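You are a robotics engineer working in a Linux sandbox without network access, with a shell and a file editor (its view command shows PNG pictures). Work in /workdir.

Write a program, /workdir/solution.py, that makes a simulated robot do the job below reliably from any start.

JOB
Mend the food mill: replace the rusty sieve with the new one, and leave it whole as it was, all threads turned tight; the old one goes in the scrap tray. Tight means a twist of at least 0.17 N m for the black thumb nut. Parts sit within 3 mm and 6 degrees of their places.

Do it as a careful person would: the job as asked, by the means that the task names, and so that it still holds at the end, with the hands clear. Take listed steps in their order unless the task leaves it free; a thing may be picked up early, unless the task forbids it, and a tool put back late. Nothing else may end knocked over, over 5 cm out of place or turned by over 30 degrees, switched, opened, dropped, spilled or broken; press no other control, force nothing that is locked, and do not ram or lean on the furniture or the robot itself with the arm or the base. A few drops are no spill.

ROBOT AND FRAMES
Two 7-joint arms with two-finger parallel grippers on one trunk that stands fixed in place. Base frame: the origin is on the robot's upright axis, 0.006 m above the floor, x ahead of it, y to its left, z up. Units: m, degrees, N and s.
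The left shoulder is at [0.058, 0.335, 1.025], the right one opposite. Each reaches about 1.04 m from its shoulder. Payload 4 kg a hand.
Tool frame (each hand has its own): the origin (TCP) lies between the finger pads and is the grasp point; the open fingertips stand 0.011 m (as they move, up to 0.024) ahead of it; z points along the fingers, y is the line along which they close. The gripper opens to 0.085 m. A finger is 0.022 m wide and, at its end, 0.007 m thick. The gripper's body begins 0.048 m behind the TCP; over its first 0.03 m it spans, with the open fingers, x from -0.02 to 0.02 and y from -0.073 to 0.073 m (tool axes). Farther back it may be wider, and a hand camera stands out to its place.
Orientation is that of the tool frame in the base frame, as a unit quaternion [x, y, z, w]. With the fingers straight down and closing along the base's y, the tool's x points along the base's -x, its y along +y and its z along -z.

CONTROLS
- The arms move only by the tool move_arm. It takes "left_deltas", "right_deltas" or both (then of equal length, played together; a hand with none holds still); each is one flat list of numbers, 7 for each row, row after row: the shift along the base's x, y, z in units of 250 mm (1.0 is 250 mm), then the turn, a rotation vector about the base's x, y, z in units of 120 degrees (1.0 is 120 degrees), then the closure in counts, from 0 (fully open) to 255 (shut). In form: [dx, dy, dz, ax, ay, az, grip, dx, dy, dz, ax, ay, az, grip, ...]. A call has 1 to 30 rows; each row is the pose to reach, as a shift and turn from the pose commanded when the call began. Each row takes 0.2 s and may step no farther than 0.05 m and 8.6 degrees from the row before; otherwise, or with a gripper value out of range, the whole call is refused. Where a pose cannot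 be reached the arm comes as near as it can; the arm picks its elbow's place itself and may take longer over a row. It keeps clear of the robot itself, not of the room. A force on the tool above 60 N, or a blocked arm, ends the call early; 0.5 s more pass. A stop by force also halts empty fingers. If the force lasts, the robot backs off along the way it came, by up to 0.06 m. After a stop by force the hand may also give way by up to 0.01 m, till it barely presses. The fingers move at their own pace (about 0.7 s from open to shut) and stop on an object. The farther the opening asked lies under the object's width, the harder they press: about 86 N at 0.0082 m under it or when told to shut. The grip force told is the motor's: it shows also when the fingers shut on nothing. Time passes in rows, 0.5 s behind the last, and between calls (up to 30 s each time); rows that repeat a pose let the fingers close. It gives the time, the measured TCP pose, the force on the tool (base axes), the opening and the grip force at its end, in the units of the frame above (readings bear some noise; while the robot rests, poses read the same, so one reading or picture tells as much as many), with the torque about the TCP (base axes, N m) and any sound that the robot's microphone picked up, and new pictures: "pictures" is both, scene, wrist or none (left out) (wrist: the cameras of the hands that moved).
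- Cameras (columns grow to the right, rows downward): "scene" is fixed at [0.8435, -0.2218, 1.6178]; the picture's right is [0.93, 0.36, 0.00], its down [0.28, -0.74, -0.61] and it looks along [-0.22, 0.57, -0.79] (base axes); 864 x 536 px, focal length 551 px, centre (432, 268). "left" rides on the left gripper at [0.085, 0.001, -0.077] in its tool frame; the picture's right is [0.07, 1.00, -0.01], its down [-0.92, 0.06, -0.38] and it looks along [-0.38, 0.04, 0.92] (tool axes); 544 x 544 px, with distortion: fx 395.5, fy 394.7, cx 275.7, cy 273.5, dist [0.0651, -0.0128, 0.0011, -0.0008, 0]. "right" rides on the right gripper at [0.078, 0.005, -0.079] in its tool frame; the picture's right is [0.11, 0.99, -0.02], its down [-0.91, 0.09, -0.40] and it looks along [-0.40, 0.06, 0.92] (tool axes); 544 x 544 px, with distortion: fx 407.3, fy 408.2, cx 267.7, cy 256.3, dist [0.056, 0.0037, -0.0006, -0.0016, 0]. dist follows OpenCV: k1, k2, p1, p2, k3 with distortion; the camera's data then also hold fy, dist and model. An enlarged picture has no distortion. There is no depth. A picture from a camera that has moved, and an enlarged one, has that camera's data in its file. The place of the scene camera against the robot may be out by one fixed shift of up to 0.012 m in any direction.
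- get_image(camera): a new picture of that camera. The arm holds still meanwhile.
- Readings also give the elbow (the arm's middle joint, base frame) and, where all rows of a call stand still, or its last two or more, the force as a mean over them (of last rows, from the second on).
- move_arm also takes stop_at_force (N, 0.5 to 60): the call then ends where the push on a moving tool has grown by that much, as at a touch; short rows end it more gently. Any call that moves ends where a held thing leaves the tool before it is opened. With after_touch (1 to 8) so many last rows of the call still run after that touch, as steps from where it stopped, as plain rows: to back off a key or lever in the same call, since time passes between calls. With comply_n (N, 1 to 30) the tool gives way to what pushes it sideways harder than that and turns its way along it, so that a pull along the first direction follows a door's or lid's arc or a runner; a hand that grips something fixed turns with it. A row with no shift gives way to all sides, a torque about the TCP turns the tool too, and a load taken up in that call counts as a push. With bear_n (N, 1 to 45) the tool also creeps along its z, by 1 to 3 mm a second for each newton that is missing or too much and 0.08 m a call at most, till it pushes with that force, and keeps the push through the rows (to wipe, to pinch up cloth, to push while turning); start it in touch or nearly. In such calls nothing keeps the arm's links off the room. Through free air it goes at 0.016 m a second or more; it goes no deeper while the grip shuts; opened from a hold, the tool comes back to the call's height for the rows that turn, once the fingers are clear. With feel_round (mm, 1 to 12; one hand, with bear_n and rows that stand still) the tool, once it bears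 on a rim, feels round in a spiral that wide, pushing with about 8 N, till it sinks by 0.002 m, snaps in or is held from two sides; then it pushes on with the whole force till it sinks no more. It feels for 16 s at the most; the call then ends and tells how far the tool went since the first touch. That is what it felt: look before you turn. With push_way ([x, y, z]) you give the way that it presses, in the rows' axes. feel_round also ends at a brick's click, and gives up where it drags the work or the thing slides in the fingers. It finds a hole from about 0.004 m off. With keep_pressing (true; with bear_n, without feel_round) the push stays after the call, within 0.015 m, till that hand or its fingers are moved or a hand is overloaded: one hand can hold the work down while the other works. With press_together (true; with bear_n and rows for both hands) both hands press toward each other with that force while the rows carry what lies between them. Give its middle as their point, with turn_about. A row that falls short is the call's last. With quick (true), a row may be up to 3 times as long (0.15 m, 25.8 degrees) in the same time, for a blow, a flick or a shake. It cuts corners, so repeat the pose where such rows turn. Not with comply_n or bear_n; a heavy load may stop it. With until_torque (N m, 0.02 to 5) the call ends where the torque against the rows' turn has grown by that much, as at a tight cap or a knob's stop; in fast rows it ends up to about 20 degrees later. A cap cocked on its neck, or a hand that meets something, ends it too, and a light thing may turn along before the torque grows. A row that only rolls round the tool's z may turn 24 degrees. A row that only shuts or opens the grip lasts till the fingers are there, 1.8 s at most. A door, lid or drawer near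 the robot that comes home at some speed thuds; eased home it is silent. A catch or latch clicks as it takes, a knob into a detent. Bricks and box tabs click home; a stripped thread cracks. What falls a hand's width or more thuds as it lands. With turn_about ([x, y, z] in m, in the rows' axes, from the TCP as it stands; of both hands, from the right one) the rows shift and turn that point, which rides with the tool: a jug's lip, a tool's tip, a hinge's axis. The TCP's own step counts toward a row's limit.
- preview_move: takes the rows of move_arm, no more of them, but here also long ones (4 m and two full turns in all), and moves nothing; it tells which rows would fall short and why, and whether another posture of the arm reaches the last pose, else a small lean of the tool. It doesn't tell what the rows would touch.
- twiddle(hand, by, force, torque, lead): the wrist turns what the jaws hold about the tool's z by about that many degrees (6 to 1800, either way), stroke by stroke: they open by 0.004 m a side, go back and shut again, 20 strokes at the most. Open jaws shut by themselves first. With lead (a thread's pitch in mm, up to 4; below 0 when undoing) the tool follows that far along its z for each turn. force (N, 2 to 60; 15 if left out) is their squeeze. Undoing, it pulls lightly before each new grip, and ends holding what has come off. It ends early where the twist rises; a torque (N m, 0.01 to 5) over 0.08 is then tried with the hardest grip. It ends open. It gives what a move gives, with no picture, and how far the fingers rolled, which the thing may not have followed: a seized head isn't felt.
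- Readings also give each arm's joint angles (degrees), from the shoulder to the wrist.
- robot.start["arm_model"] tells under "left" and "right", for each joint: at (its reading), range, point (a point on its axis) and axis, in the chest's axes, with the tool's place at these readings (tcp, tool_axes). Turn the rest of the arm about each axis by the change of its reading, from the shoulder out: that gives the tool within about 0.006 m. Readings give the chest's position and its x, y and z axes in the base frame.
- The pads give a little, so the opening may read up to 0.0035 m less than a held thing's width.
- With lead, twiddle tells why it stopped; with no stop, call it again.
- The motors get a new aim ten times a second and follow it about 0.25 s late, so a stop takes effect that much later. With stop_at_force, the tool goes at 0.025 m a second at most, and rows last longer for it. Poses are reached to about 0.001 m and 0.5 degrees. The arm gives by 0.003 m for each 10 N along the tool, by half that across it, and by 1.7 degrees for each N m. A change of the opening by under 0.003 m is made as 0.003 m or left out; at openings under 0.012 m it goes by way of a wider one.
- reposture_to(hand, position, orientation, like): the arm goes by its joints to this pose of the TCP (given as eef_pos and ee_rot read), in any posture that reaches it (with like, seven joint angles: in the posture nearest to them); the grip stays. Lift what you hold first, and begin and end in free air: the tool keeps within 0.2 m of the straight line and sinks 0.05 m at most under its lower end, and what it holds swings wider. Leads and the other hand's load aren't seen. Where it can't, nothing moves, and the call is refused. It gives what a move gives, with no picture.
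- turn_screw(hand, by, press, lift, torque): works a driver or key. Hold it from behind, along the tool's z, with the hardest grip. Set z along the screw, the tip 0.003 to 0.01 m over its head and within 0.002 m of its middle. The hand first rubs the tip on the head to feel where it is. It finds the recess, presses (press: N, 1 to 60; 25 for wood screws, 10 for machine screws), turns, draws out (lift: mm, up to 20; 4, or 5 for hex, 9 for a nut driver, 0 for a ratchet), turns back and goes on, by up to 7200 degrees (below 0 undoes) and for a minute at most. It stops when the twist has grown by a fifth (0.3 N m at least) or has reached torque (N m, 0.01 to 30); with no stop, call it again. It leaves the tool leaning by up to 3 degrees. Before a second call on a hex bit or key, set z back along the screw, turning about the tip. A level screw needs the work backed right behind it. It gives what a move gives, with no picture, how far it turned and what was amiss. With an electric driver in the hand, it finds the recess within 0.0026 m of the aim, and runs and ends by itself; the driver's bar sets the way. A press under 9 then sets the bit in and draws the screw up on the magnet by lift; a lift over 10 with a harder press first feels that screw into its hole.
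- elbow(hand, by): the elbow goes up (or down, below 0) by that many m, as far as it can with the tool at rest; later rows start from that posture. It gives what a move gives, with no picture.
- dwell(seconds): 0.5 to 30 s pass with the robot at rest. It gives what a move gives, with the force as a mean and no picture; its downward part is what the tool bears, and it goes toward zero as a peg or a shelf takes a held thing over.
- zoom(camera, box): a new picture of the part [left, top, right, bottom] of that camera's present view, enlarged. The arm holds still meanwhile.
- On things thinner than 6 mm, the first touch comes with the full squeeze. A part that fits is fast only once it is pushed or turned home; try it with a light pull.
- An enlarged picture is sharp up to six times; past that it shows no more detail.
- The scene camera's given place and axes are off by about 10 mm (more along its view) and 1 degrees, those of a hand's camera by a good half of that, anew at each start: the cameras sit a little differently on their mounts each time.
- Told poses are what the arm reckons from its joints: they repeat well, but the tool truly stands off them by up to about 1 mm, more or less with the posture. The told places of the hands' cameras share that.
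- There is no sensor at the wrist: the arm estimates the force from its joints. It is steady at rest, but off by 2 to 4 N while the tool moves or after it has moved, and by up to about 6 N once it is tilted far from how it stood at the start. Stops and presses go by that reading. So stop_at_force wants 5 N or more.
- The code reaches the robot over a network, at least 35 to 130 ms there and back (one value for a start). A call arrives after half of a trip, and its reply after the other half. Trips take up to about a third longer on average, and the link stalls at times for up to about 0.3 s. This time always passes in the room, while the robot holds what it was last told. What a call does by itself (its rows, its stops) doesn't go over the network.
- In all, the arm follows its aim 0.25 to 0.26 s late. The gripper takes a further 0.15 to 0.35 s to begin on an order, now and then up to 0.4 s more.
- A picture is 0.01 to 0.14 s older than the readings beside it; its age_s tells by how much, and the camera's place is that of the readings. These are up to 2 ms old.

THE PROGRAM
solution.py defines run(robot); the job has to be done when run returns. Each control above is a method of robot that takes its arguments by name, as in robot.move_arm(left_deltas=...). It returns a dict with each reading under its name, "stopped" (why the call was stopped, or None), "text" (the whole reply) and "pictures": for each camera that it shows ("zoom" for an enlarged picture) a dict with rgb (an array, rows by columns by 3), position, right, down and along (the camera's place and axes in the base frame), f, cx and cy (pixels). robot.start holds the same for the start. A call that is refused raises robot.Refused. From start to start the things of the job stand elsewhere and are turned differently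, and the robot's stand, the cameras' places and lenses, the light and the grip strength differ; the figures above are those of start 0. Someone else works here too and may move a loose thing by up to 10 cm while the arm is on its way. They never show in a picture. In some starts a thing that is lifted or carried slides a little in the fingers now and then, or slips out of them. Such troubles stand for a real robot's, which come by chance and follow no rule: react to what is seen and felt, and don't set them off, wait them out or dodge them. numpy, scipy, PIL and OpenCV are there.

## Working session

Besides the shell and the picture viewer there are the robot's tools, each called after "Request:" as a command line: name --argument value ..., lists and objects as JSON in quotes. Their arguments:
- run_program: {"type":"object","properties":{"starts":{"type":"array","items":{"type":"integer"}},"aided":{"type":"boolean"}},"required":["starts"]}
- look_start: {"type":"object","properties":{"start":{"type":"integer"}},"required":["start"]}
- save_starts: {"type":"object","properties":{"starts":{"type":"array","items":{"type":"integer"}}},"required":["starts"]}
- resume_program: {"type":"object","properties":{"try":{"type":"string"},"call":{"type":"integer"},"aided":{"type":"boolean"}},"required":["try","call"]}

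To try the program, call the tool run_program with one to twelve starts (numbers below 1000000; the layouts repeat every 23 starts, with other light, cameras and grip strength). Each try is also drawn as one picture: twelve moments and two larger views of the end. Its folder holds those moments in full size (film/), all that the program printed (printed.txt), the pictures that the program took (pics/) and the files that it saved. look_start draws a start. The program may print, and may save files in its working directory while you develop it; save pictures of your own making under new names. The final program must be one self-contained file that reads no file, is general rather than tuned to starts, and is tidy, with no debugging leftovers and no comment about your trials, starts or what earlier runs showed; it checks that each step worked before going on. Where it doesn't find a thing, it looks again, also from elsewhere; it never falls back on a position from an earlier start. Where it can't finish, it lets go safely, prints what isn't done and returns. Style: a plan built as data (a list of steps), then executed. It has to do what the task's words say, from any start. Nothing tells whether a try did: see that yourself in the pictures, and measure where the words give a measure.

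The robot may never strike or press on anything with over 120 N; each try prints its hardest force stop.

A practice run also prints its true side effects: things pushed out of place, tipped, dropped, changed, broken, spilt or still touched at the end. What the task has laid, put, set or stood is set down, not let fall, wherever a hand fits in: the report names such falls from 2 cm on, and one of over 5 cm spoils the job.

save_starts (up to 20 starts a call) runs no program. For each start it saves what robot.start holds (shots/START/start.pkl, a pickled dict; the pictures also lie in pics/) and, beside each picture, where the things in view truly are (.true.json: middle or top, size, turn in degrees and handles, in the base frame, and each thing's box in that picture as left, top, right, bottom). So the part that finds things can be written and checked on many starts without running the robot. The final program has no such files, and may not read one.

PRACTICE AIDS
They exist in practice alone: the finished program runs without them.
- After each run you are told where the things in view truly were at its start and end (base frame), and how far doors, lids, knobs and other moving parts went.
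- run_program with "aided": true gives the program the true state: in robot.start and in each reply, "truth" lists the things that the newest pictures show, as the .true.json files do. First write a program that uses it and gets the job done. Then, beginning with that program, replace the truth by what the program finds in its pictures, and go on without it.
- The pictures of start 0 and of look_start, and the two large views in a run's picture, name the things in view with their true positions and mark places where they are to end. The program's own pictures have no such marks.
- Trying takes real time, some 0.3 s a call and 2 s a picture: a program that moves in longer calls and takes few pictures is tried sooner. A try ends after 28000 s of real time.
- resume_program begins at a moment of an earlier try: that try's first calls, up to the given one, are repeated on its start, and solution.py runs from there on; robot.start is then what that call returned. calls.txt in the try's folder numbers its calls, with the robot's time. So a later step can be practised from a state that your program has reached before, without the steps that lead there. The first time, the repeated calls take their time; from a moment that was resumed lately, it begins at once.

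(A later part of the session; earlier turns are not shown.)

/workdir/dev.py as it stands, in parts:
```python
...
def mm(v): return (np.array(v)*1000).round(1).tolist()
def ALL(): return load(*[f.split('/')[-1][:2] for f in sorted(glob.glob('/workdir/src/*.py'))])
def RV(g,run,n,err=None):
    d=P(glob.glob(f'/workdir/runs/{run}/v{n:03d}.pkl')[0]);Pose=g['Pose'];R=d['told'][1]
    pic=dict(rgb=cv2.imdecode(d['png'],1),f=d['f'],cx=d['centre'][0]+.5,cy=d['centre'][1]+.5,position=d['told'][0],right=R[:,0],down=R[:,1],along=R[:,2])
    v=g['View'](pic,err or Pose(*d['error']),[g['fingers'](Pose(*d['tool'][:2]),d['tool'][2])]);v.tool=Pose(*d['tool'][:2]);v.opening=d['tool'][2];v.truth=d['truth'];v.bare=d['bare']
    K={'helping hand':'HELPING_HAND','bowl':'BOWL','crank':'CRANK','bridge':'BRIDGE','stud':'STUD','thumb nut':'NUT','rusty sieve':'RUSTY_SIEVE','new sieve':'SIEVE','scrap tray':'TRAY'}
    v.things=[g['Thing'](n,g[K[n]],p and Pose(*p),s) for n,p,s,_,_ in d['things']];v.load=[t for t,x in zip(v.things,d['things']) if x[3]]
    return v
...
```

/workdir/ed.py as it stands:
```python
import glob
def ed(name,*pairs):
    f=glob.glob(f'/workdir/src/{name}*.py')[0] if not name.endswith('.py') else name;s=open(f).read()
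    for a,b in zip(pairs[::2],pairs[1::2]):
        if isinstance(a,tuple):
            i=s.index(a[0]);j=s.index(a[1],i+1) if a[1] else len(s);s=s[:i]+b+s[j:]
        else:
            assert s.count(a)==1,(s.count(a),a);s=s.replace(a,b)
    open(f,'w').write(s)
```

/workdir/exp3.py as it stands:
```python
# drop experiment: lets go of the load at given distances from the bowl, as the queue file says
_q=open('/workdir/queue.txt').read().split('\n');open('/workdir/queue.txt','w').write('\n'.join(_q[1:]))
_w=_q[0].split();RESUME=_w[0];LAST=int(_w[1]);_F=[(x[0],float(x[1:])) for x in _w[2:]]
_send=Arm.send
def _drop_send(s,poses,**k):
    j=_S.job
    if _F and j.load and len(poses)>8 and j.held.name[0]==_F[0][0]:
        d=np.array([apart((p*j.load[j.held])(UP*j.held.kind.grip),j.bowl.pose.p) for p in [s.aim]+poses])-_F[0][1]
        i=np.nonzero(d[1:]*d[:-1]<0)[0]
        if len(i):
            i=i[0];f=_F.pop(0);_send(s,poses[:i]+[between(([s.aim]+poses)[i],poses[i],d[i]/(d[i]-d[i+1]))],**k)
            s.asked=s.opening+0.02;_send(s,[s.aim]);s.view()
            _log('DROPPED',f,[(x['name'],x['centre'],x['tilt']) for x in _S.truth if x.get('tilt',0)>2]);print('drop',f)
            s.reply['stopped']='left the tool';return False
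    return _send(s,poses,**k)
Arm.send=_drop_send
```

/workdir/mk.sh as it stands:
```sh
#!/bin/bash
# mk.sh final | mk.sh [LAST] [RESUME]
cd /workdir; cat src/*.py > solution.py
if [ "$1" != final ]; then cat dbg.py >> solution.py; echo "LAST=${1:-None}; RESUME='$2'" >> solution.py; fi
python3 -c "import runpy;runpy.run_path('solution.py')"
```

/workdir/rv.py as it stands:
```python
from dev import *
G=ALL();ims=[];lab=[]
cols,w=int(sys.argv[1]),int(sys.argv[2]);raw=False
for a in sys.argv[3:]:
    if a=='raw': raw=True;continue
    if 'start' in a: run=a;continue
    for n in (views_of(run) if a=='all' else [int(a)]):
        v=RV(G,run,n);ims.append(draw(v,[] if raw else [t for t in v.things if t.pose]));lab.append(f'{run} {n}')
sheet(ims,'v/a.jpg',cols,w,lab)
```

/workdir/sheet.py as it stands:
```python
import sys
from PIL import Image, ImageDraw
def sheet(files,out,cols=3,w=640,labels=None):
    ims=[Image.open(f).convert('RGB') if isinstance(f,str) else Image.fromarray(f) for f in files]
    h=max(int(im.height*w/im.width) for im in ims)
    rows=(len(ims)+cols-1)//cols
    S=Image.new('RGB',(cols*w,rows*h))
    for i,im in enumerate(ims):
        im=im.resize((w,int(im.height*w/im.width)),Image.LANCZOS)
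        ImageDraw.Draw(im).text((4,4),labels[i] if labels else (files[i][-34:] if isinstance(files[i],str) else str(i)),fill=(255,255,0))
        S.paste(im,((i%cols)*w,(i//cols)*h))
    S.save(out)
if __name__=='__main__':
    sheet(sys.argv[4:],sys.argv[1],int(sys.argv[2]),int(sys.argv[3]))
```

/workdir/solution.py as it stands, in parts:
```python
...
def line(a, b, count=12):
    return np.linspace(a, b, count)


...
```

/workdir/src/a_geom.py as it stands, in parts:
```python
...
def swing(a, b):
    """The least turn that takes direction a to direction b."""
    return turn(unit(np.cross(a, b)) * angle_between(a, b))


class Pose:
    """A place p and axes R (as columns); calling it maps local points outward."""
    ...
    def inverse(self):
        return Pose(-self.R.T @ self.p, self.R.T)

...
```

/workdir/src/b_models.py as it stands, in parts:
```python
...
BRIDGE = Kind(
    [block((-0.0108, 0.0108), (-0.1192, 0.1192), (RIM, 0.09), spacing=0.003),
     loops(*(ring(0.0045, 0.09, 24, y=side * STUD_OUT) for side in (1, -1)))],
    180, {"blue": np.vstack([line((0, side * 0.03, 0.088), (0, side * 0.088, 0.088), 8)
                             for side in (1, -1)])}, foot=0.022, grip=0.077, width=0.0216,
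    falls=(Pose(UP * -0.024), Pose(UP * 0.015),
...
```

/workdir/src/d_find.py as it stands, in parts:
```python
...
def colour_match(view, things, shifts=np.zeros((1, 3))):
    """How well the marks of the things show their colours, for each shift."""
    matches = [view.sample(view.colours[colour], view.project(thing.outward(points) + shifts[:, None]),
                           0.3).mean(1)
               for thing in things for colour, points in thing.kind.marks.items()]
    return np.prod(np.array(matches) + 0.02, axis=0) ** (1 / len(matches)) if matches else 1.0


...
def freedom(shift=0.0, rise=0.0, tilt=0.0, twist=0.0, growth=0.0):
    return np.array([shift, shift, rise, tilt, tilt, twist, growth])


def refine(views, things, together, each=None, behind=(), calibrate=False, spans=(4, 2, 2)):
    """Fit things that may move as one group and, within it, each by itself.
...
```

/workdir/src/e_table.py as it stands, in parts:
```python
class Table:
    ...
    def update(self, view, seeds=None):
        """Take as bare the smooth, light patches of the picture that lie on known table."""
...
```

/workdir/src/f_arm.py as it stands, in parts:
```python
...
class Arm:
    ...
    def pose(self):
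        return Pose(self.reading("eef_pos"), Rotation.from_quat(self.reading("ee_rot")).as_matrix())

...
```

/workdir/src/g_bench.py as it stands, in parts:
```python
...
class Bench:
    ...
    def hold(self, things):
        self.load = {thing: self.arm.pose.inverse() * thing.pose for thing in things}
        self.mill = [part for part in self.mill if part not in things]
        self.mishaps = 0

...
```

```bash
cd /workdir && cat > t27.py <<'E'
from dev import *
G=ALL();globals().update(G)
v=RV(G,'045_start128',245)
cr,br=v.things[1],v.things[2]
print([(t.name,mm(t.pose.p),round(t.pose.yaw),round(t.pose.tilt,1)) for t in (cr,br)])
print([(x['name'],x['centre'],x['yaw'],x.get('tilt')) for x in v.truth])
print(colour_match(v,[cr]),colour_match(v,[br]))
g=refine([v],[cr,br],freedom(0.003,0,0,3),[freedom(),freedom(0.0003,0,0,5)])
print([(t.name,mm(t.pose.p),round(t.pose.yaw),round(t.pose.tilt,1),t.share) for t in g])
g2=refine([v],[cr,br],freedom(0.003,0.008,6,3),[freedom(),freedom(0.0003,0.001,3,5)])
print([(t.name,mm(t.pose.p),round(t.pose.yaw),round(t.pose.tilt,1),t.share) for t in g2])
E
python3 t27.py
```

```text
[('crank', [532.1, 912.7, 703.4], 19, np.float64(0.2)), ('bridge', [530.5, 913.6, 701.9], 34, np.float64(1.6))]Traceback (most recent call last):
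  File "/workdir/t27.py", line 6, in <module>
    print([(x['name'],x['centre'],x['yaw'],x.get('tilt')) for x in v.truth])
                      ~^^^^^^^^^^
KeyError: 'centre'
```

```bash
cd /workdir && sed -i "s/x\['centre'\]/x.get('centre')/; s/x\['yaw'\]/x.get('yaw')/" t27.py; python3 t27.py
```

```text
[('crank', [532.1, 912.7, 703.4], 19, np.float64(0.2)), ('bridge', [530.5, 913.6, 701.9], 34, np.float64(1.6))]
[('food mill bowl', [0.503, 0.512, 0.772], 46.0, 0), ('new sieve', [0.541, 0.552, 0.755], 153.0, 0), ('mill paddle', [0.53, 0.913, 0.764], 19.0, 0), ('blue mill bridge', [0.531, 0.914, 0.782], 34.0, 0), ('black thumb nut', [0.611, 0.742, 0.734], 18.0, 0), ('black thumb nut', [0.492, 0.772, 0.734], -44.0, 0), ('mill crank', [0.557, 0.922, 0.81], 19.0, 0), ('rusty sieve', [0.745, 0.273, 0.74], 15.0, 0), ('scrap', None, -126.0, None)]
[0.02] [0.92581713]
[('crank', [530.8, 913.4, 703.4], 19, np.float64(0.2), np.float64(0.8315018315018315)), ('bridge', [529.3, 914.2, 701.9], 34, np.float64(1.6), np.float64(0.7692307692307693))]
[('crank', [530.0, 914.3, 703.0], 19, np.float64(0.7), np.float64(0.8498168498168498)), ('bridge', [530.6, 913.2, 701.1], 34, np.float64(0.3), np.float64(0.8241758241758241))]
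```

```bash
cd /workdir && python3 - <<'E'
from ed import ed
ed('c_','''        return {**maps, "any": np.ones_like(red), "bare": (1 - maps["dotted"]) * (1 - maps["green"])}''',
'''        return {**maps, "any": np.ones_like(red), "bare": (1 - maps["dotted"]) * (1 - maps["green"]),
                "glossy red": np.maximum(maps["red"], ndimage.binary_fill_holes(maps["red"] > 0.5))}''')
ed('b_','360, {"red": line((0.06, 0, 0.11), (0.06, 0, 0.13), 4)}, foot=0.022, grip=0.0955, width=0.024,\n    room=','360, {"glossy red": line((0.06, 0, 0.11), (0.06, 0, 0.13), 4)},\n    foot=0.022, grip=0.0955, width=0.024, room=')
E
python3 t27.py | sed -n 3p; ./mk.sh None; cat exp3.py >> solution.py; echo "035_start128/state10.pkl 19 c0.17 c0.03 t0.15 t0.125" > queue.txt
```

```text
[1.02] [0.92581713]
```

Request:
resume_program --try "035_start128" --call 193 --aided true

```text
start 128: the program ran to its end; ended at 553 s after 71 calls; force stops 0; side effects: fm bowl hangs over the edge; picture: runs/046_start128/film.png
truly, at the start (base frame, m): food mill bowl middle [0.494, 0.579, 0.772], turned -29.0 degrees; new sieve middle [0.822, 0.449, 0.736], turned 137.0 degrees; mill paddle middle [0.542, 0.553, 0.786], turned -29.0 degrees; blue mill bridge middle [0.542, 0.553, 0.805], turned -29.0 degrees; black thumb nut middle [0.494, 0.465, 0.821], turned -132.0 degrees; black thumb nut middle [0.589, 0.64, 0.821], turned 148.0 degrees; mill crank middle [0.567, 0.539, 0.832], turned -29.0 degrees; rusty sieve middle [0.542, 0.553, 0.755], turned -29.0 degrees; scrap top [0.746, 0.274, 0.729], turned -126.0 degrees; tablecloth clip middle [0.666, -0.098, 0.747], turned 43.0 degrees
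truly, at the end (base frame, m): food mill bowl middle [0.503, 0.516, 0.772], turned 44.0 degrees; new sieve middle [0.542, 0.553, 0.755], turned 156.0 degrees; mill paddle middle [0.558, 0.575, 0.794], turned 130.0 degrees; blue mill bridge middle [0.565, 0.584, 0.81], turned 52.0 degrees; black thumb nut middle [0.611, 0.742, 0.734], turned 18.0 degrees; black thumb nut middle [0.492, 0.772, 0.734], turned -44.0 degrees; mill crank middle [0.556, 0.618, 0.827], turned 130.0 degrees; rusty sieve middle [0.745, 0.273, 0.74], turned 15.0 degrees; scrap top [0.746, 0.274, 0.729], turned -126.0 degrees
drop ('c', 0.17)
Trouble: left the tool
drop ('c', 0.03)
Trouble: left the tool
Trouble: the bridge does not go down over the studs
Trouble: the bridge does not go down over the studs
Trouble: the bridge does not go down over the studs
Trouble: the bridge does not go down over the studs
Not done: put back the crank, bridge and paddle; turn the crank clear of the studs; hold the mill by its handle again; screw the second thumb nut tight; screw the first thumb nut tight; let go of the handle again; turn the mill back as it stood; turn the crank back as it stood; stand clear
```

```bash
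cd /workdir && sed -n '/DROPPED (.c., 0.03/,$p' runs/046_start128/log.txt | cut -c1-150 | grep -v "^.*view$" | head -60
```

```text
216 469 DROPPED ('c', 0.03) [('mill paddle', [0.553, 0.549, 0.793], 33), ('blue mill bridge', [0.561, 0.556, 0.809], 24), ('mill crank', [0.564, 0.592
216 469 TROUBLE left the tool
217 471     _drop_send 1 l p(509.5 560.8 926.5) e(-0.0 0.1 -0.6) r0.3 F[-1, 3, -1] Tz-0.20 w45.2 g0 j[-30, 20, -6, 113, 11, 22, -8]
217 471 STEP 10 put back the crank, bridge and paddle real 40
218 472     _drop_send 1 l p(509.5 560.8 926.5) e(-0.0 0.1 -0.6) r0.3 F[-1, 3, -1] Tz-0.19 w34.0 g0 j[-30, 20, -6, 113, 11, 22, -8]
219 473     _drop_send 1 l p(509.5 560.8 926.5) e(-0.0 0.1 -0.6) r0.3 F[-1, 3, -1] Tz-0.19 w85.2 g0 j[-30, 20, -6, 113, 11, 22, -8]
220 475     _drop_send 5 l p(502.2 575.0 1058.5) e(-0.4 -0.8 0.1) r0.4 F[1, 2, 0] Tz-0.25 w85.2 g0 j[-37, 12, -9, 95, 2, 51, 0]
221 475   seen crank (531.4 526.4 740.3) yaw 103.9 tilt 31.5 size 0.948 share 0.76 err(0.5 0.1 0.0) true yaw 105.0 tilt 33
221 475   seen bridge (535.6 531.9 736.2) yaw 44.1 tilt 25.5 size 0.948 share 0.90 err(0.1 -0.5 -0.1) true yaw 44.0 tilt 24
222 481     _drop_send 1 l p(502.3 575.0 1057.8) e(-0.3 -0.8 -0.6) r0.4 F[1, 1, -1] Tz-0.22 w34.4 g0 j[-37, 12, -9, 95, 2, 50, 0]
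223 483     _drop_send 6 l p(571.2 565.5 902.4) e(0.1 -0.4 -0.4) r0.3 F[-1, 0, 1] Tz-0.02 w34.4 g0 j[-29, 49, -6, 60, 1, 81, -21]
224 483   seen crank (528.3 525.9 741.9) yaw 104.8 tilt 33.1 size 0.948 share 0.84 err(0.1 -0.1 0.2) true yaw 105.0 tilt 33
224 483   seen bridge (536.8 532.0 735.3) yaw 43.9 tilt 24.3 size 0.948 share 0.83 err(-0.5 -0.8 -0.2) true yaw 44.0 tilt 24
225 486     _drop_send 3 l p(571.9 566.4 865.9) e(-0.0 0.1 -0.3) r0.4 F[0, 2, 0] Tz-0.06 w34.0 g0 j[-30, 55, -7, 54, 1, 85, -18]
226 488     _drop_send 9 l p(571.8 565.5 842.0) e(-0.1 -0.8 -0.2) r0.4 F[1, 1, 1] Tz-0.17 w34.4 g0 j[-30, 56, -6, 56, 1, 82, -18]
227 489     _drop_send 1 l p(571.6 565.7 842.3) e(-0.3 -0.6 0.1) r0.2 F[1, 1, 0] Tz-0.08 w22.4 g96 j[-30, 56, -6, 56, 1, 82, -18]
227 489   held crank (-2.8 -0.3 26.1) [ 0.312  0.001 -0.95 ]
227 489   held bridge (-7.4 0.2 43.8) [ 0.164 -0.01  -0.986]
228 493     _drop_send 12 l p(517.9 528.4 916.9) e(0.1 -0.1 -0.6) r0.2 F[0, 1, -3] Tz-0.05 w22.4 g96 j[-25, 28, -5, 97, 9, 48, -29]
229 493   seen crank (508.7 521.0 800.9) yaw 101.6 tilt 8.3 size 0.948 share 0.88 err(-0.3 -0.2 -0.2) true yaw 101.0 tilt 8
229 493   seen bridge (518.5 528.6 798.6) yaw 45.2 tilt 0.5 size 0.948 share 0.68 err(-0.2 -0.7 0.2) true yaw 45.0 tilt 8
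229 493   held crank (-3.1 -0.1 26.2) [ 0.305 -0.    -0.952]
229 493   held bridge (-7.5 0.4 44.7) [ 0.156 -0.01  -0.988]
229 493   seen bowl (541.6 553.8 725.1) yaw 44.3 tilt 0.0 size 0.948 share 0.69
229 493   seen stud (472.1 625.1 725.1) yaw 44.3 tilt 0.0 size 0.948 share 0.47
229 493   seen stud (611.2 482.6 725.1) yaw 44.3 tilt 0.0 size 0.948 share 0.47
230 496     _drop_send 7 l p(542.0 553.7 870.9) e(-0.0 -0.4 -0.5) r0.0 F[1, 2, 0] Tz-0.03 w22.4 g96 j[-26, 35, -4, 93, 9, 44, -26]
231 497     !! move_arm stopped in row 7 (left hand): the force on the tool changed by as much as was asked; the commanded pose now lies on the row's 
231 497     _drop_send 10 l p(542.2 554.0 862.6) e(0.0 0.0 0.0) r0.0 F[0, 2, 1] Tz-0.04 w22.4 g96 j[-26, 36, -4, 94, 9, 43, -26]
231 497 TROUBLE the bridge does not go down over the studs
232 499     _drop_send 4 l p(542.2 554.0 892.9) e(0.0 0.0 0.3) r0.0 F[0, 1, -2] Tz-0.07 w22.4 g96 j[-26, 33, -4, 92, 8, 47, -25]
232 499 STEP 10 put back the crank, bridge and paddle real 74
233 501     _drop_send 6 l p(517.0 529.4 918.5) e(0.0 -0.2 0.1) r0.2 F[1, 3, 0] Tz-0.05 w22.4 g96 j[-24, 27, -4, 96, 8, 48, -27]
234 501   seen crank (507.1 522.0 802.7) yaw 100.6 tilt 8.6 size 0.948 share 0.86 err(0.4 0.0 0.4) true yaw 100.0 tilt 9
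234 501   seen bridge (517.0 529.5 800.3) yaw 44.3 tilt 0.2 size 0.948 share 0.66 err(-0.2 -0.7 -0.1) true yaw 44.0 tilt 9
234 501   held crank (-2.9 -0.1 26.1) [ 0.305 -0.001 -0.952]
234 501   held bridge (-7.3 0.4 44.6) [ 0.155 -0.011 -0.988]
234 501   seen bowl (541.9 553.9 725.1) yaw 44.3 tilt 0.0 size 0.948 share 0.70
234 501   seen stud (472.3 625.1 725.1) yaw 44.3 tilt 0.0 size 0.948 share 0.52
234 501   seen stud (611.5 482.6 725.1) yaw 44.3 tilt 0.0 size 0.948 share 0.46
235 504     _drop_send 7 l p(541.7 553.8 870.9) e(-0.4 -0.2 -0.4) r0.1 F[0, 1, -3] Tz0.12 w22.4 g96 j[-25, 35, -4, 93, 8, 44, -25]
236 506     !! move_arm stopped in row 6 (left hand): the force on the tool changed by as much as was asked; the commanded pose now lies on the row's 
236 506     _drop_send 10 l p(542.5 553.9 863.0) e(0.0 0.0 0.0) r0.0 F[0, 2, 1] Tz-0.01 w22.4 g96 j[-25, 36, -3, 94, 8, 43, -26]
236 506 TROUBLE the bridge does not go down over the studs
237 507     _drop_send 4 l p(541.8 553.9 892.6) e(-0.7 0.0 -0.4) r0.2 F[0, 2, -4] Tz-0.08 w22.4 g96 j[-25, 33, -4, 92, 8, 47, -25]
237 507 STEP 10 put back the crank, bridge and paddle real 87
238 512     _drop_send 22 l p(318.8 758.1 837.8) e(-0.5 -0.1 -0.7) r0.3 F[-1, 1, 0] Tz-0.06 w22.4 g96 j[-58, 31, 1, 112, -2, 19, 1]
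239 512   seen crank (321.1 762.2 721.4) yaw 116.7 tilt 0.2 size 0.948 share 0.85 err(-0.4 -0.2 0.4) true yaw 117.0 tilt 0
239 512   seen bridge (328.4 772.3 720.9) yaw 60.8 tilt 8.6 size 0.948 share 0.68 err(-0.2 -0.7 -0.4) true yaw 61.0 tilt 0
239 512   held crank (-3.0 0.0 26.1) [ 0.304  0.001 -0.953]
239 512   held bridge (-7.5 0.5 44.5) [ 0.154 -0.007 -0.988]
240 514     _drop_send 4 l p(318.5 758.0 827.8) e(-0.7 -0.4 -0.8) r0.3 F[0, 1, -1] Tz0.04 w22.4 g96 j[-58, 32, 1, 112, -2, 18, 2]
241 515     _drop_send 3 l p(318.6 758.1 820.1) e(-0.6 -0.3 -0.5) r0.3 F[-1, 2, -3] Tz-0.03 w22.4 g95 j[-58, 33, 1, 113, -2, 16, 2]
242 516     _drop_send 1 l p(318.7 758.0 820.9) e(-0.5 -0.4 0.3) r0.2 F[1, 1, -2] Tz0.12 w34.0 g0 j[-59, 33, 1, 113, -2, 16, 2]
243 518     _drop_send 4 l p(318.4 758.2 850.8) e(-0.8 -0.2 0.2) r0.2 F[0, 1, -2] Tz-0.09 w34.0 g0 j[-58, 30, 1, 112, -2, 21, 2]
244 519     _drop_send 2 l p(317.8 757.3 879.9) e(-0.6 -0.5 -0.5) r0.2 F[-1, 1, -1] Tz-0.03 w34.0 g0 j[-59, 26, 1, 112, -2, 22, 2]
245 519   seen crank (321.9 762.8 703.7) yaw 116.8 tilt 0.2 size 0.948 share 0.88 err(0.4 0.5 0.7) true yaw 117.0 tilt 0
245 519   seen bridge (329.4 773.3 703.2) yaw 60.7 tilt 8.6 size 0.948 share 0.66 err(0.7 0.2 0.9) true yaw 60.0 tilt 0
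246 521     _drop_send 3 l p(318.9 758.3 844.0) e(-0.5 -0.2 -0.4) r0.3 F[-3, 3, -1] Tz-0.12 w34.0 g0 j[-59, 30, 1, 114, -2, 16, 2]
247 523     _drop_send 9 l p(318.7 758.8 819.9) e(-0.7 0.3 -0.5) r0.2 F[-1, 1, 0] Tz-0.07 w34.0 g0 j[-59, 33, 0, 115, -2, 12, 2]
```

```bash
cd /workdir && python3 - <<'E'
from ed import ed
ed('g_','''    def hold(self, things):
        self.load = {thing: self.arm.pose.inverse() * thing.pose for thing in things}
''','''    def hold(self, things):
        """Take the things as the load; the others hang square on the axis of the first."""
        for thing in things[1:]:
            thing.pose = Pose(things[0].pose.p, swing(thing.pose.axis, things[0].pose.axis) @ thing.pose.R)
        self.load = {thing: self.arm.pose.inverse() * thing.pose for thing in things}
''')
ed('d_','freedom(0.0002, 0.0005, 0.3, 3) * (thing.kind is BRIDGE)','freedom(0.0002, 0.0005, 0, 3) * (thing.kind is BRIDGE)')
E
cat src/a_geom.py | sed -n 1,110p; python3 rv.py 2 700 046_start128 229 234
```

```text
"""Mend the food mill: swap its rusty sieve for the new one and screw it together again.

The crank is a tight push fit on the paddle's shaft and holds the bridge captive, so these
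three are lifted out and put back as one unit, called the works below. Things are found by
fitting the edges of simple models to the pictures of the hand's camera.
"""
import contextlib
import dataclasses
import functools
import itertools

import cv2
import numpy as np
from scipy import ndimage
from scipy.optimize import least_squares
from scipy.spatial import ConvexHull, cKDTree
from scipy.spatial.transform import Rotation

EX, EY, UP = np.eye(3)


class Trouble(Exception):
    """A step did not work out."""


class Blocked(Trouble):
    """The arm has run into something."""


# ---------------------------------------------------------------------------------- geometry

def unit(v):
    return v / np.maximum(np.linalg.norm(v, axis=-1, keepdims=True), 1e-12)


def wrap(angle, period=360.0):
    return (angle + period / 2) % period - period / 2


def bearing(v):
    return np.degrees(np.arctan2(v[1], v[0]))


def toward(angle):
    return np.array([np.cos(np.radians(angle)), np.sin(np.radians(angle)), 0.0])


def at_height(point, z):
    return np.array([point[0], point[1], z])


def apart(a, b):
    """Distance as seen from above."""
    return np.linalg.norm(np.asarray(a)[..., :2] - np.asarray(b)[..., :2], axis=-1)


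def turn(vector):
    return Rotation.from_rotvec(vector, degrees=True).as_matrix()


def turn_between(start, end):
    return Rotation.from_matrix(end @ start.T).as_rotvec(degrees=True)


def angle_between(a, b):
    return np.degrees(np.arccos(np.clip(unit(a) @ unit(b), -1, 1)))


def swing(a, b):
    """The least turn that takes direction a to direction b."""
    return turn(unit(np.cross(a, b)) * angle_between(a, b))


class Pose:
    """A place p and axes R (as columns); calling it maps local points outward."""

    def __init__(self, p=(0, 0, 0), R=np.eye(3)):
        self.p, self.R = np.array(p, float), np.array(R, float)

    def __call__(self, points):
        return np.asarray(points) @ self.R.T + self.p

    def __mul__(self, other):
        return Pose(self(other.p), self.R @ other.R)

    def inverse(self):
        return Pose(-self.R.T @ self.p, self.R.T)

    def moved(self, shift=(0, 0, 0), vector=None):
        return Pose(self.p + shift, self.R if vector is None else turn(vector) @ self.R)

    @property
    def axis(self):
        return self.R[:, 2]

    @property
    def yaw(self):
        return bearing(self.R[:, 0])

    @property
    def tilt(self):
        return angle_between(self.axis, UP)


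def upright(point, yaw=0.0):
    return Pose(point, turn(UP * yaw))


# ------------------------------------------------------------------------------------ shapes
```

View /workdir/v/a.jpg

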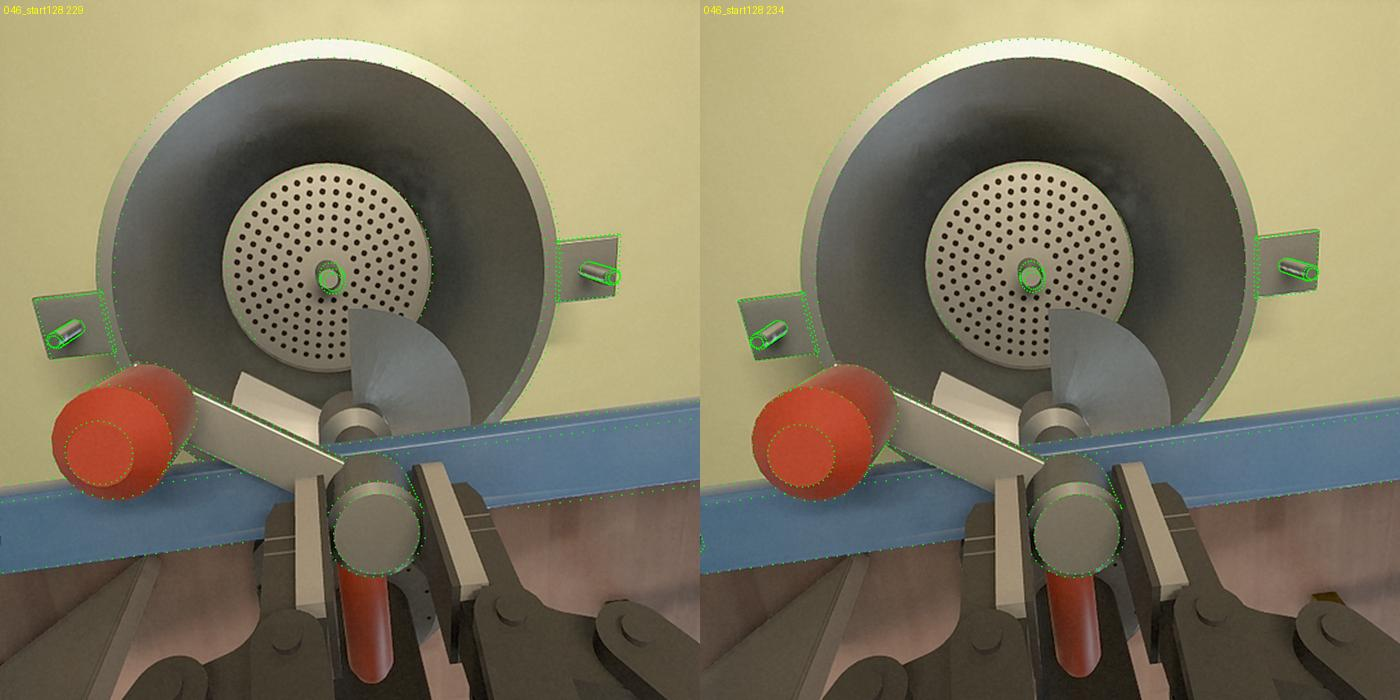

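```bash
cd /workdir && for d in runs/035*; do grep -A3 "seen bowl" $d/log.txt | grep -E "seen (bowl|stud|bridge)" | awk '{for(i=1;i<=NF;i++) if($i=="share") printf "%s%s%s", ($4=="bowl"?" | "$1":":","), substr($4,2,1), substr($(i+1),2,3)}' | cut -c1-260; echo; done | head -12;  ./mk.sh None; cat exp3.py >> solution.py; echo "035_start128/state10.pkl 19 c0.03 t0.15 t0.125" > queue.txt
```

```text
 | 10:o.85,r.85 | 13:o.89,r.91 | 20:o.72,r.90 | 26:o.87,r.85 | 29:o.89,r.89 | 35:o.84,r.70 | 89:o.77,r.63 | 136:o.83,r.76,t.28,t.30 | 153:o.79,t.24 | 172:o.71,t.58,t.17 | 186:o.94 | 193:o.90,r.76,t.42,t.37 | 196:o.88,r.76,t.42,t.43 | 208:o.77,r.82,t.57 | 252:o

 | 10:o.88,r.86 | 13:o.89,r.92 | 20:o.91,r.89 | 26:o.92,r.82 | 29:o.92,r.85 | 35:o.92,r.91 | 95:o.77,r.77 | 147:o.90,r.75,t.27,t.30 | 164:o.86 | 183:o.74,t.24,t.56 | 197:o.95 | 204:o.86,r.81,t.40,t.38 | 207:o.87,r.83,t.48,t.45 | 218:o.91,r.70,t.50 | 258:o.71,r

 | 10:o.91,r.82 | 13:o.94,r.97 | 20:o.90,r.93 | 28:o.90,r.91 | 31:o.90,r.93 | 37:o.78,r.84 | 91:o.76,r.88 | 151:o.86,r.81,t.28,t.25 | 178:o.77,t.42 | 203:o.75,t.74,t.69 | 217:o.94 | 224:o.91,r.91,t.57,t.37 | 226:o.92,r.91,t.58,t.32 | 237:o.89,r.80,t.42 | 274:o

 | 10:o.83,r.86 | 13:o.85,r.96 | 20:o.85,r.88 | 30:o.86,r.87 | 33:o.87,r.87 | 39:o.89,r.84 | 99:o.63,r.75 | 151:o.88,r.86,t.27,t.38 | 168:o.81,t.42 | 187:o.70,t.30,t.08 | 201:o.95 | 208:o.81,r.86,t.62,t.52 | 211:o.81,r.85,t.53,t.48 | 223:o.92,r.76,t.45 | 276:o

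 | 10:o.87,r.80 | 13:o.91,r.92 | 20:o.90,r.88 | 34:o.89,r.84 | 37:o.91,r.84 | 43:o.87,r.82 | 105:o.76,r.84 | 173:o.90,r.82,t.25,t.28 | 190:o.76,t.30,t.25 | 209:o.77,t.33,t.52 | 223:o.96 | 230:o.87,r.76,t.57,t.62 | 233:o.89,r.77,t.53,t.48 | 244:o.86,r.84,t.43 |

 | 10:o.87,r.85 | 13:o.92,r.79 | 20:o.92,r.91 | 26:o.90,r.92 | 29:o.90,r.91 | 35:o.82,r.69 | 89:o.81,r.83 | 141:o.91,r.85,t.23 | 158:o.85 | 183:o.74,t.37 | 197:o.98 | 204:o.88,r.80,t.43,t.28 | 207:o.89,r.77,t.43,t.25 | 219:o.86,r.79,t.50 | 260:o.78,r.68 | 267:
```

Request:
resume_program --try "035_start128" --call 193 --aided true

```text
start 128: the program ran to its end; ended at 732 s after 137 calls; force stops 0; side effects: fm bowl hangs over the edge; picture: runs/047_start128/film.png
truly, at the start (base frame, m): food mill bowl middle [0.494, 0.579, 0.772], turned -29.0 degrees; new sieve middle [0.822, 0.449, 0.736], turned 137.0 degrees; mill paddle middle [0.542, 0.553, 0.786], turned -29.0 degrees; blue mill bridge middle [0.542, 0.553, 0.805], turned -29.0 degrees; black thumb nut middle [0.494, 0.465, 0.821], turned -132.0 degrees; black thumb nut middle [0.589, 0.64, 0.821], turned 148.0 degrees; mill crank middle [0.567, 0.539, 0.832], turned -29.0 degrees; rusty sieve middle [0.542, 0.553, 0.755], turned -29.0 degrees; scrap top [0.746, 0.274, 0.729], turned -126.0 degrees; tablecloth clip middle [0.666, -0.098, 0.747], turned 43.0 degrees
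truly, at the end (base frame, m): food mill bowl middle [0.502, 0.517, 0.772], turned 45.0 degrees; new sieve middle [0.539, 0.555, 0.755], turned 158.0 degrees; mill paddle middle [0.54, 0.555, 0.786], turned 46.0 degrees; blue mill bridge middle [0.54, 0.555, 0.805], turned 45.0 degrees; black thumb nut middle [0.323, 0.778, 0.734], turned -144.0 degrees; black thumb nut middle [0.492, 0.772, 0.734], turned -44.0 degrees; mill crank middle [0.559, 0.575, 0.832], turned 46.0 degrees; rusty sieve middle [0.745, 0.273, 0.74], turned 15.0 degrees; scrap top [0.746, 0.274, 0.729], turned -126.0 degrees
drop ('c', 0.03)
Trouble: left the tool
drop ('t', 0.15)
Trouble: left the tool
drop ('t', 0.125)
Trouble: left the tool
Trouble: the thumb nut is out of reach
Trouble: the thumb nut is out of reach
Trouble: the thumb nut is out of reach
Trouble: the thumb nut is out of reach
Not done: screw the second thumb nut tight; screw the first thumb nut tight; let go of the handle again; turn the mill back as it stood; turn the crank back as it stood; stand clear
```

```bash
cd /workdir && sed -n '/STEP 11/,$p' runs/047_start128/log.txt | cut -c1-150 | grep -v "^.*view$" | grep -v "seen stud" | sed 's/_drop_send//' | head -100
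```

```text
219 476 STEP 11 turn the crank clear of the studs real 43
220 478      6 l p(535.0 552.3 901.7) e(-0.8 -0.2 -0.0) r0.6 F[0, 1, -2] Tz-0.10 w34.0 g0 j[-35, 27, -14, 106, 15, 28, -13]
221 478   seen bowl (541.0 554.6 725.1) yaw 45.4 tilt 0.0 size 0.948 share 0.92
221 478   seen bridge (541.1 554.5 725.1) yaw 45.4 tilt 0.0 size 0.948 share 0.78 err(1.1 -0.5 0.7) true yaw 45.0 tilt 0
221 478   seen crank (540.8 554.0 725.1) yaw 8.6 tilt 0.0 size 0.948 share 0.81 err(0.9 0.3 0.1) true yaw 9.0 tilt 0
222 482      5 l p(540.7 553.6 889.7) e(-0.1 -0.4 0.3) r0.2 F[0, 0, 2] Tz0.04 w34.0 g0 j[-37, 40, -21, 82, 15, 61, 7]
223 483      2 l p(540.9 553.5 863.2) e(0.1 -0.5 -0.2) r0.2 F[0, 2, 0] Tz-0.09 w34.0 g0 j[-37, 42, -20, 84, 15, 58, 7]
224 485      9 l p(540.6 553.4 839.5) e(-0.2 -0.6 0.1) r0.2 F[1, 1, 0] Tz-0.05 w34.0 g1 j[-36, 44, -19, 85, 16, 54, 6]
225 486      1 l p(540.6 553.4 839.7) e(-0.2 -0.6 0.3) r0.2 F[1, 1, 0] Tz-0.06 w22.8 g47 j[-36, 44, -19, 85, 16, 54, 6]
226 489      10 l p(540.9 553.5 839.7) e(0.1 -0.5 0.3) r0.3 F[0, 0, 2] Tz-0.05 w22.8 g46 j[-31, 42, -10, 85, 8, 53, -25]
227 490      1 l p(540.9 553.5 839.7) e(0.1 -0.5 0.3) r0.3 F[0, 0, 0] Tz-0.05 w33.2 g0 j[-31, 42, -10, 85, 8, 53, -25]
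228 492      6 l p(540.6 554.1 889.1) e(-0.2 0.1 -0.3) r0.2 F[0, 1, -1] Tz0.00 w33.2 g0 j[-31, 38, -10, 82, 7, 60, -24]
229 494      5 l p(536.4 551.0 901.7) e(0.5 -0.8 -0.0) r0.1 F[-2, 3, -3] Tz-0.25 w33.2 g0 j[-35, 27, -14, 105, 14, 29, -12]
230 494   seen bowl (540.7 554.7 725.1) yaw 45.1 tilt 0.0 size 0.948 share 0.91
230 494   seen bridge (540.2 554.2 725.1) yaw 45.3 tilt 0.0 size 0.948 share 0.79 err(0.2 0.2 0.7) true yaw 45.0 tilt 0
230 494   seen crank (540.3 554.1 725.1) yaw 45.6 tilt 0.0 size 0.948 share 0.88 err(0.2 0.4 0.1) true yaw 46.0 tilt 0
230 494 STEP 12 hold the mill by its handle again real 60
231 496      1 r p(212.4 -36.6 1025.5) e(0.5 0.4 0.5) r0.4 F[1, -1, 0] Tz0.12 w48.8 g0 j[96, 5, 37, 106, -4, 70, 5]
232 498      3 l p(514.7 546.4 979.7) e(-0.1 -0.8 0.6) r0.3 F[0, 2, -2] Tz-0.21 w33.2 g0 j[-39, 17, -17, 104, 9, 37, -8]
233 498   seen bowl (540.8 554.6 725.1) yaw 45.0 tilt 0.0 size 0.948 share 0.93
233 498   seen bridge (540.3 554.1 725.1) yaw 45.3 tilt 0.0 size 0.948 share 0.82 err(0.3 0.1 0.7) true yaw 45.0 tilt 0
234 502      14 r p(420.4 434.1 886.0) e(0.3 0.2 -0.6) r0.5 F[1, -2, 0] Tz0.56 w48.8 g0 j[94, 67, 40, 78, -38, -17, -9]
235 503      2 l p(514.9 546.8 978.9) e(-0.0 -0.3 -0.2) r0.1 F[0, 2, -1] Tz-0.07 w33.6 g0 j[-39, 17, -17, 104, 9, 37, -8]
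236 503   seen bowl (541.0 554.5 725.1) yaw 45.0 tilt 0.0 size 0.948 share 0.93
236 503   seen bridge (540.5 554.0 725.1) yaw 45.3 tilt 0.0 size 0.948 share 0.82 err(0.5 -0.0 0.7) true yaw 45.0 tilt 0
237 505      5 r p(420.5 434.3 841.5) e(0.3 0.4 -0.1) r0.2 F[2, -1, 0] Tz0.64 w48.8 g0 j[94, 72, 40, 77, -40, -20, -10]
238 508      12 r p(420.7 434.1 806.7) e(0.5 0.2 0.1) r0.2 F[1, -2, -1] Tz0.57 w48.8 g0 j[94, 75, 39, 75, -41, -22, -11]
239 510      1 r p(420.6 434.2 807.0) e(0.4 0.3 0.4) r0.3 F[1, -2, 0] Tz0.42 w22.8 g55 j[94, 75, 39, 75, -41, -22, -11]
239 510 STEP 13 screw the second thumb nut tight real 72
240 512      1 l p(514.9 546.7 979.0) e(-0.0 -0.4 -0.1) r0.1 F[0, 2, -1] Tz-0.07 w36.4 g0 j[-39, 17, -17, 104, 9, 37, -8]
241 515      11 l p(611.4 742.4 782.8) e(-0.2 -0.1 0.3) r0.3 F[0, 1, 0] Tz-0.09 w36.4 g0 j[-40, 68, -10, 40, 9, 73, -3]
242 515   seen thumb nut (611.8 742.6 725.5) yaw 144.1 tilt 0.0 size 0.948 share 0.73 err(0.8 0.6 1.0) true yaw 18.0 tilt 0
243 517      2 l p(612.3 742.2 775.8) e(0.5 -0.4 -0.7) r0.2 F[0, 1, 0] Tz-0.05 w36.4 g0 j[-40, 68, -10, 40, 9, 72, -3]
244 519      9 l p(611.7 742.1 751.6) e(-0.1 -0.5 -0.9) r0.2 F[0, 2, 1] Tz-0.03 w36.4 g0 j[-40, 70, -9, 41, 9, 70, -3]
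245 521      1 l p(611.8 742.1 752.1) e(0.0 -0.5 -0.4) r0.2 F[0, 2, 1] Tz-0.03 w24.4 g56 j[-40, 70, -9, 41, 9, 70, -3]
245 521   held thumb nut (0.3 -0.4 23.2) [ 0.001 -0.002 -1.   ]
246 524      11 l p(613.5 685.4 890.8) e(-0.3 0.2 0.4) r0.3 F[0, 1, -1] Tz0.04 w24.4 g56 j[-35, 56, -8, 45, 6, 79, -29]
247 525     !! move_arm heard: thud
247 525      1 l p(613.8 685.0 889.9) e(-0.0 -0.2 -0.5) r0.3 F[-1, 2, -1] Tz0.00 w44.4 g0 j[-35, 56, -8, 45, 6, 79, -29]
248 525 DROPPED ('t', 0.15) []
248 525 TROUBLE left the tool
249 526      1 l p(613.8 685.0 889.9) e(-0.0 -0.2 -0.5) r0.3 F[-1, 2, -1] Tz0.00 w44.4 g0 j[-35, 56, -8, 45, 6, 79, -29]
250 527      4 l p(614.0 685.3 920.3) e(0.2 0.1 -0.1) r0.3 F[2, 2, 0] Tz-0.08 w44.4 g0 j[-35, 55, -8, 41, 6, 83, -29]
250 527 STEP 13 screw the second thumb nut tight real 101
251 528      1 l p(614.0 685.3 920.2) e(0.2 0.1 -0.2) r0.3 F[2, 2, 0] Tz-0.08 w35.2 g0 j[-35, 55, -8, 41, 6, 83, -29]
252 530      1 l p(614.0 685.3 920.3) e(0.2 0.1 -0.1) r0.3 F[2, 2, 0] Tz-0.08 w84.8 g0 j[-35, 55, -8, 41, 6, 83, -29]
253 532      6 l p(596.6 686.2 1058.6) e(-0.3 -0.5 0.2) r0.5 F[0, 0, -1] Tz-0.10 w84.8 g0 j[-41, 32, -14, 66, 9, 61, -5]
254 532   seen thumb nut (571.1 725.1 744.1) yaw -4.5 tilt 180.0 size 0.948 share 0.69
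255 540      1 l p(596.8 686.1 1058.4) e(-0.1 -0.6 -0.0) r0.3 F[0, 0, -1] Tz-0.10 w35.6 g0 j[-41, 32, -14, 66, 9, 61, -5]
256 543      11 l p(558.4 725.6 780.8) e(0.0 -0.5 -0.2) r0.2 F[0, 1, -1] Tz-0.29 w35.6 g0 j[-93, 78, -60, 97, 30, 6, 54]
257 543   seen thumb nut (570.6 725.1 744.1) yaw -3.7 tilt 180.0 size 0.948 share 0.80
258 547      2 l p(558.2 725.6 774.7) e(0.4 -0.3 -0.3) r0.2 F[-2, 1, -1] Tz-0.19 w35.6 g0 j[-92, 79, -59, 97, 30, 5, 54]
259 549      9 l p(557.9 725.5 751.0) e(0.1 -0.4 0.0) r0.2 F[0, 1, -1] Tz-0.28 w35.6 g0 j[-92, 81, -58, 97, 31, 4, 55]
260 550      1 l p(557.9 725.5 750.9) e(0.1 -0.4 -0.1) r0.2 F[0, 1, -1] Tz-0.27 w24.4 g55 j[-92, 81, -58, 97, 31, 4, 55]
260 550   held thumb nut (-1.1 -0.5 16.2) [-0.82  -0.001  0.572]
261 556     elbow 0 l p(557.8 725.6 751.0) e(0.0 0.0 0.0) r0.0 F[-1, 1, -2] Tz-0.20 w24.4 g55 j[-80, 69, -34, 97, -88, 21, 160]
262 561      19 l p(356.5 696.2 771.4) e(-0.7 -0.4 -1.1) r0.4 F[1, 0, 0] Tz-0.06 w24.4 g55 j[-26, 65, 47, 73, -31, 82, 36]
263 561   seen thumb nut (353.0 694.1 757.6) yaw 39.4 tilt 99.8 size 0.948 share 0.70 err(0.5 0.6 0.0) true yaw 119.0 tilt 100
263 561   held thumb nut (-0.5 -0.2 16.1) [-0.82   0.     0.572]
264 562      2 l p(357.4 696.1 762.1) e(0.2 -0.5 -0.4) r0.5 F[0, -2, 1] Tz-0.22 w24.4 g55 j[-25, 66, 48, 73, -32, 81, 37]
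265 564      3 l p(357.3 696.6 754.2) e(0.1 0.0 -0.3) r0.4 F[1, -1, 1] Tz-0.15 w24.4 g55 j[-26, 66, 47, 73, -33, 81, 37]
266 565      1 l p(357.2 696.6 754.1) e(-0.0 0.0 -0.4) r0.2 F[0, 0, 0] Tz-0.04 w35.2 g0 j[-26, 66, 47, 73, -33, 81, 37]
267 566      4 l p(357.2 696.3 784.9) e(-0.0 -0.3 0.4) r0.1 F[0, -1, -4] Tz-0.15 w35.2 g0 j[-26, 64, 48, 72, -31, 84, 37]
268 568      1 l p(357.1 696.4 784.4) e(-0.1 -0.2 -0.1) r0.1 F[0, 0, -3] Tz-0.16 w85.2 g0 j[-26, 64, 48, 72, -31, 84, 37]
269 570     elbow 0 l p(356.9 697.0 784.8) e(0.0 0.0 0.0) r0.0 F[0, -1, 0] Tz-0.09 w85.2 g0 j[-39, 57, 18, 72, -8, 77, 20]
270 572      8 l p(338.0 689.1 1057.4) e(0.5 -1.2 -1.0) r0.3 F[-1, 2, -2] Tz-0.27 w85.2 g0 j[-32, 5, 23, 104, -4, 50, 5]
271 572   seen thumb nut (359.6 691.8 737.4) yaw -55.4 tilt 90.0 size 0.948 share 0.63 err(0.8 0.4 0.4) true yaw 126.0 tilt 90
272 580      1 l p(337.3 689.9 1057.4) e(-0.2 -0.4 -1.0) r0.2 F[-1, 2, -2] Tz-0.15 w35.2 g0 j[-32, 5, 23, 104, -4, 50, 5]
273 583      10 l p(345.8 681.3 784.2) e(0.5 -0.6 -0.7) r0.2 F[-1, 3, 0] Tz-0.18 w35.2 g0 j[-82, 42, -32, 132, -23, -19, 51]
274 583   seen thumb nut (359.1 692.0 737.4) yaw -53.8 tilt 90.0 size 0.948 share 0.75 err(0.4 0.4 0.4) true yaw 126.0 tilt 90
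275 587      2 l p(345.7 681.0 778.1) e(0.6 -0.8 -0.8) r0.2 F[0, 2, 0] Tz-0.02 w35.2 g0 j[-82, 43, -32, 133, -23, -21, 50]
276 589      9 l p(345.8 681.6 754.2) e(0.7 -0.2 -0.7) r0.1 F[-1, 2, -1] Tz-0.18 w35.2 g0 j[-82, 48, -32, 133, -21, -26, 50]
277 590      1 l p(345.8 681.5 754.2) e(0.7 -0.3 -0.7) r0.1 F[-1, 2, -1] Tz-0.19 w24.0 g55 j[-82, 48, -32, 133, -21, -26, 50]
277 590   held thumb nut (3.3 -0.6 21.3) [-0.865 -0.    -0.501]
278 594      12 l p(303.3 798.7 771.8) e(-0.6 -0.3 -0.7) r0.2 F[0, -2, 0] Tz-0.22 w24.0 g55 j[-59, 65, 14, 54, -15, 87, 0]
279 594   seen thumb nut (301.9 794.7 748.5) yaw -93.5 tilt 35.1 size 0.948 share 0.70 err(0.2 0.5 0.2) true yaw 172.0 tilt 35
279 594   held thumb nut (3.2 -0.1 21.3) [-0.867 -0.002 -0.499]
280 596      2 l p(304.1 798.8 761.9) e(0.2 -0.2 -0.6) r0.2 F[1, 0, 0] Tz-0.28 w24.0 g55 j[-59, 66, 14, 54, -15, 86, 0]
281 597      3 l p(304.0 799.0 755.8) e(0.1 0.0 1.3) r0.2 F[-1, 0, 4] Tz-0.09 w24.0 g55 j[-59, 67, 14, 54, -15, 86, 0]
282 598      1 l p(303.9 798.6 753.4) e(-0.0 -0.4 -1.1) r0.2 F[0, 1, 1] Tz-0.12 w35.2 g0 j[-59, 67, 14, 54, -15, 86, 0]
283 600      4 l p(304.2 798.8 784.4) e(0.3 -0.2 -0.1) r0.2 F[0, 0, -3] Tz-0.06 w35.2 g0 j[-59, 64, 14, 54, -14, 88, 0]
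284 601      1 l p(304.1 798.7 784.1) e(0.2 -0.3 -0.4) r0.2 F[0, 0, -3] Tz-0.02 w85.2 g0 j[-59, 64, 14, 54, -14, 88, 0]
285 603      8 l p(287.7 787.0 1058.0) e(0.3 -0.8 -0.4) r0.1 F[0, 3, -2] Tz-0.04 w85.2 g0 j[-51, 13, 17, 94, -7, 52, 7]
286 603   seen thumb nut (303.9 799.1 725.1) yaw 13.4 tilt 0.0 size 0.948 share 0.61 err(-0.1 0.1 0.6) true yaw 174.0 tilt 0
287 612      1 l p(287.7 787.3 1057.7) e(0.3 -0.5 -0.7) r0.2 F[-1, 2, -2] Tz-0.04 w35.2 g0 j[-51, 13, 17, 94, -7, 52, 7]
288 615      8 l p(304.1 798.1 781.4) e(0.2 -1.0 -0.7) r0.4 F[-1, 0, 0] Tz-0.08 w35.2 g0 j[-56, 47, 11, 88, -11, 46, 22]
289 615   seen thumb nut (303.8 799.2 725.1) yaw 11.9 tilt 0.0 size 0.948 share 0.80 err(-0.2 0.2 0.6) true yaw 174.0 tilt 0
290 618      2 l p(304.1 798.9 775.1) e(0.3 -0.3 -1.0) r0.4 F[1, 2, 1] Tz0.00 w35.2 g0 j[-56, 48, 11, 88, -11, 45, 23]
291 621      9 l p(303.9 798.7 751.7) e(0.1 -0.5 -0.4) r0.5 F[0, 1, 1] Tz0.05 w35.2 g0 j[-56, 50, 10, 89, -11, 42, 24]
292 622      1 l p(303.9 798.7 751.8) e(0.1 -0.5 -0.3) r0.5 F[0, 1, 1] Tz0.05 w24.4 g55 j[-56, 50, 10, 89, -11, 42, 24]
292 622   held thumb nut (0.5 -0.4 23.4) [-0.005 -0.002 -1.   ]
293 626      17 l p(456.0 644.5 881.7) e(0.4 -0.5 -1.1) r0.2 F[0, 1, 0] Tz-0.05 w24.4 g55 j[-24, 37, 24, 89, -16, 58, -40]
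294 628     !! move_arm heard: thud
294 628      1 l p(456.0 644.6 881.7) e(0.4 -0.4 -1.1) r0.2 F[0, 1, 1] Tz-0.03 w44.0 g0 j[-24, 37, 24, 89, -16, 58, -40]
295 628 DROPPED ('t', 0.125) []
295 628 TROUBLE left the tool
296 628      1 l p(456.0 644.6 881.7) e(0.4 -0.4 -1.1) r0.2 F[0, 1, 1] Tz-0.03 w44.0 g0 j[-24, 37, 24, 89, -16, 58, -40]
297 630      4 l p(455.6 644.3 912.6) e(0.0 -0.7 -0.2) r0.2 F[0, 1, 0] Tz0.07 w44.0 g0 j[-24, 34, 24, 87, -15, 62, -41]
297 630 STEP 13 screw the second thumb nut tight real 315
298 631      1 l p(455.6 644.3 912.6) e(0.0 -0.7 -0.2) r0.2 F[0, 1, 0] Tz0.06 w35.2 g0 j[-24, 34, 24, 87, -15, 62, -41]
```

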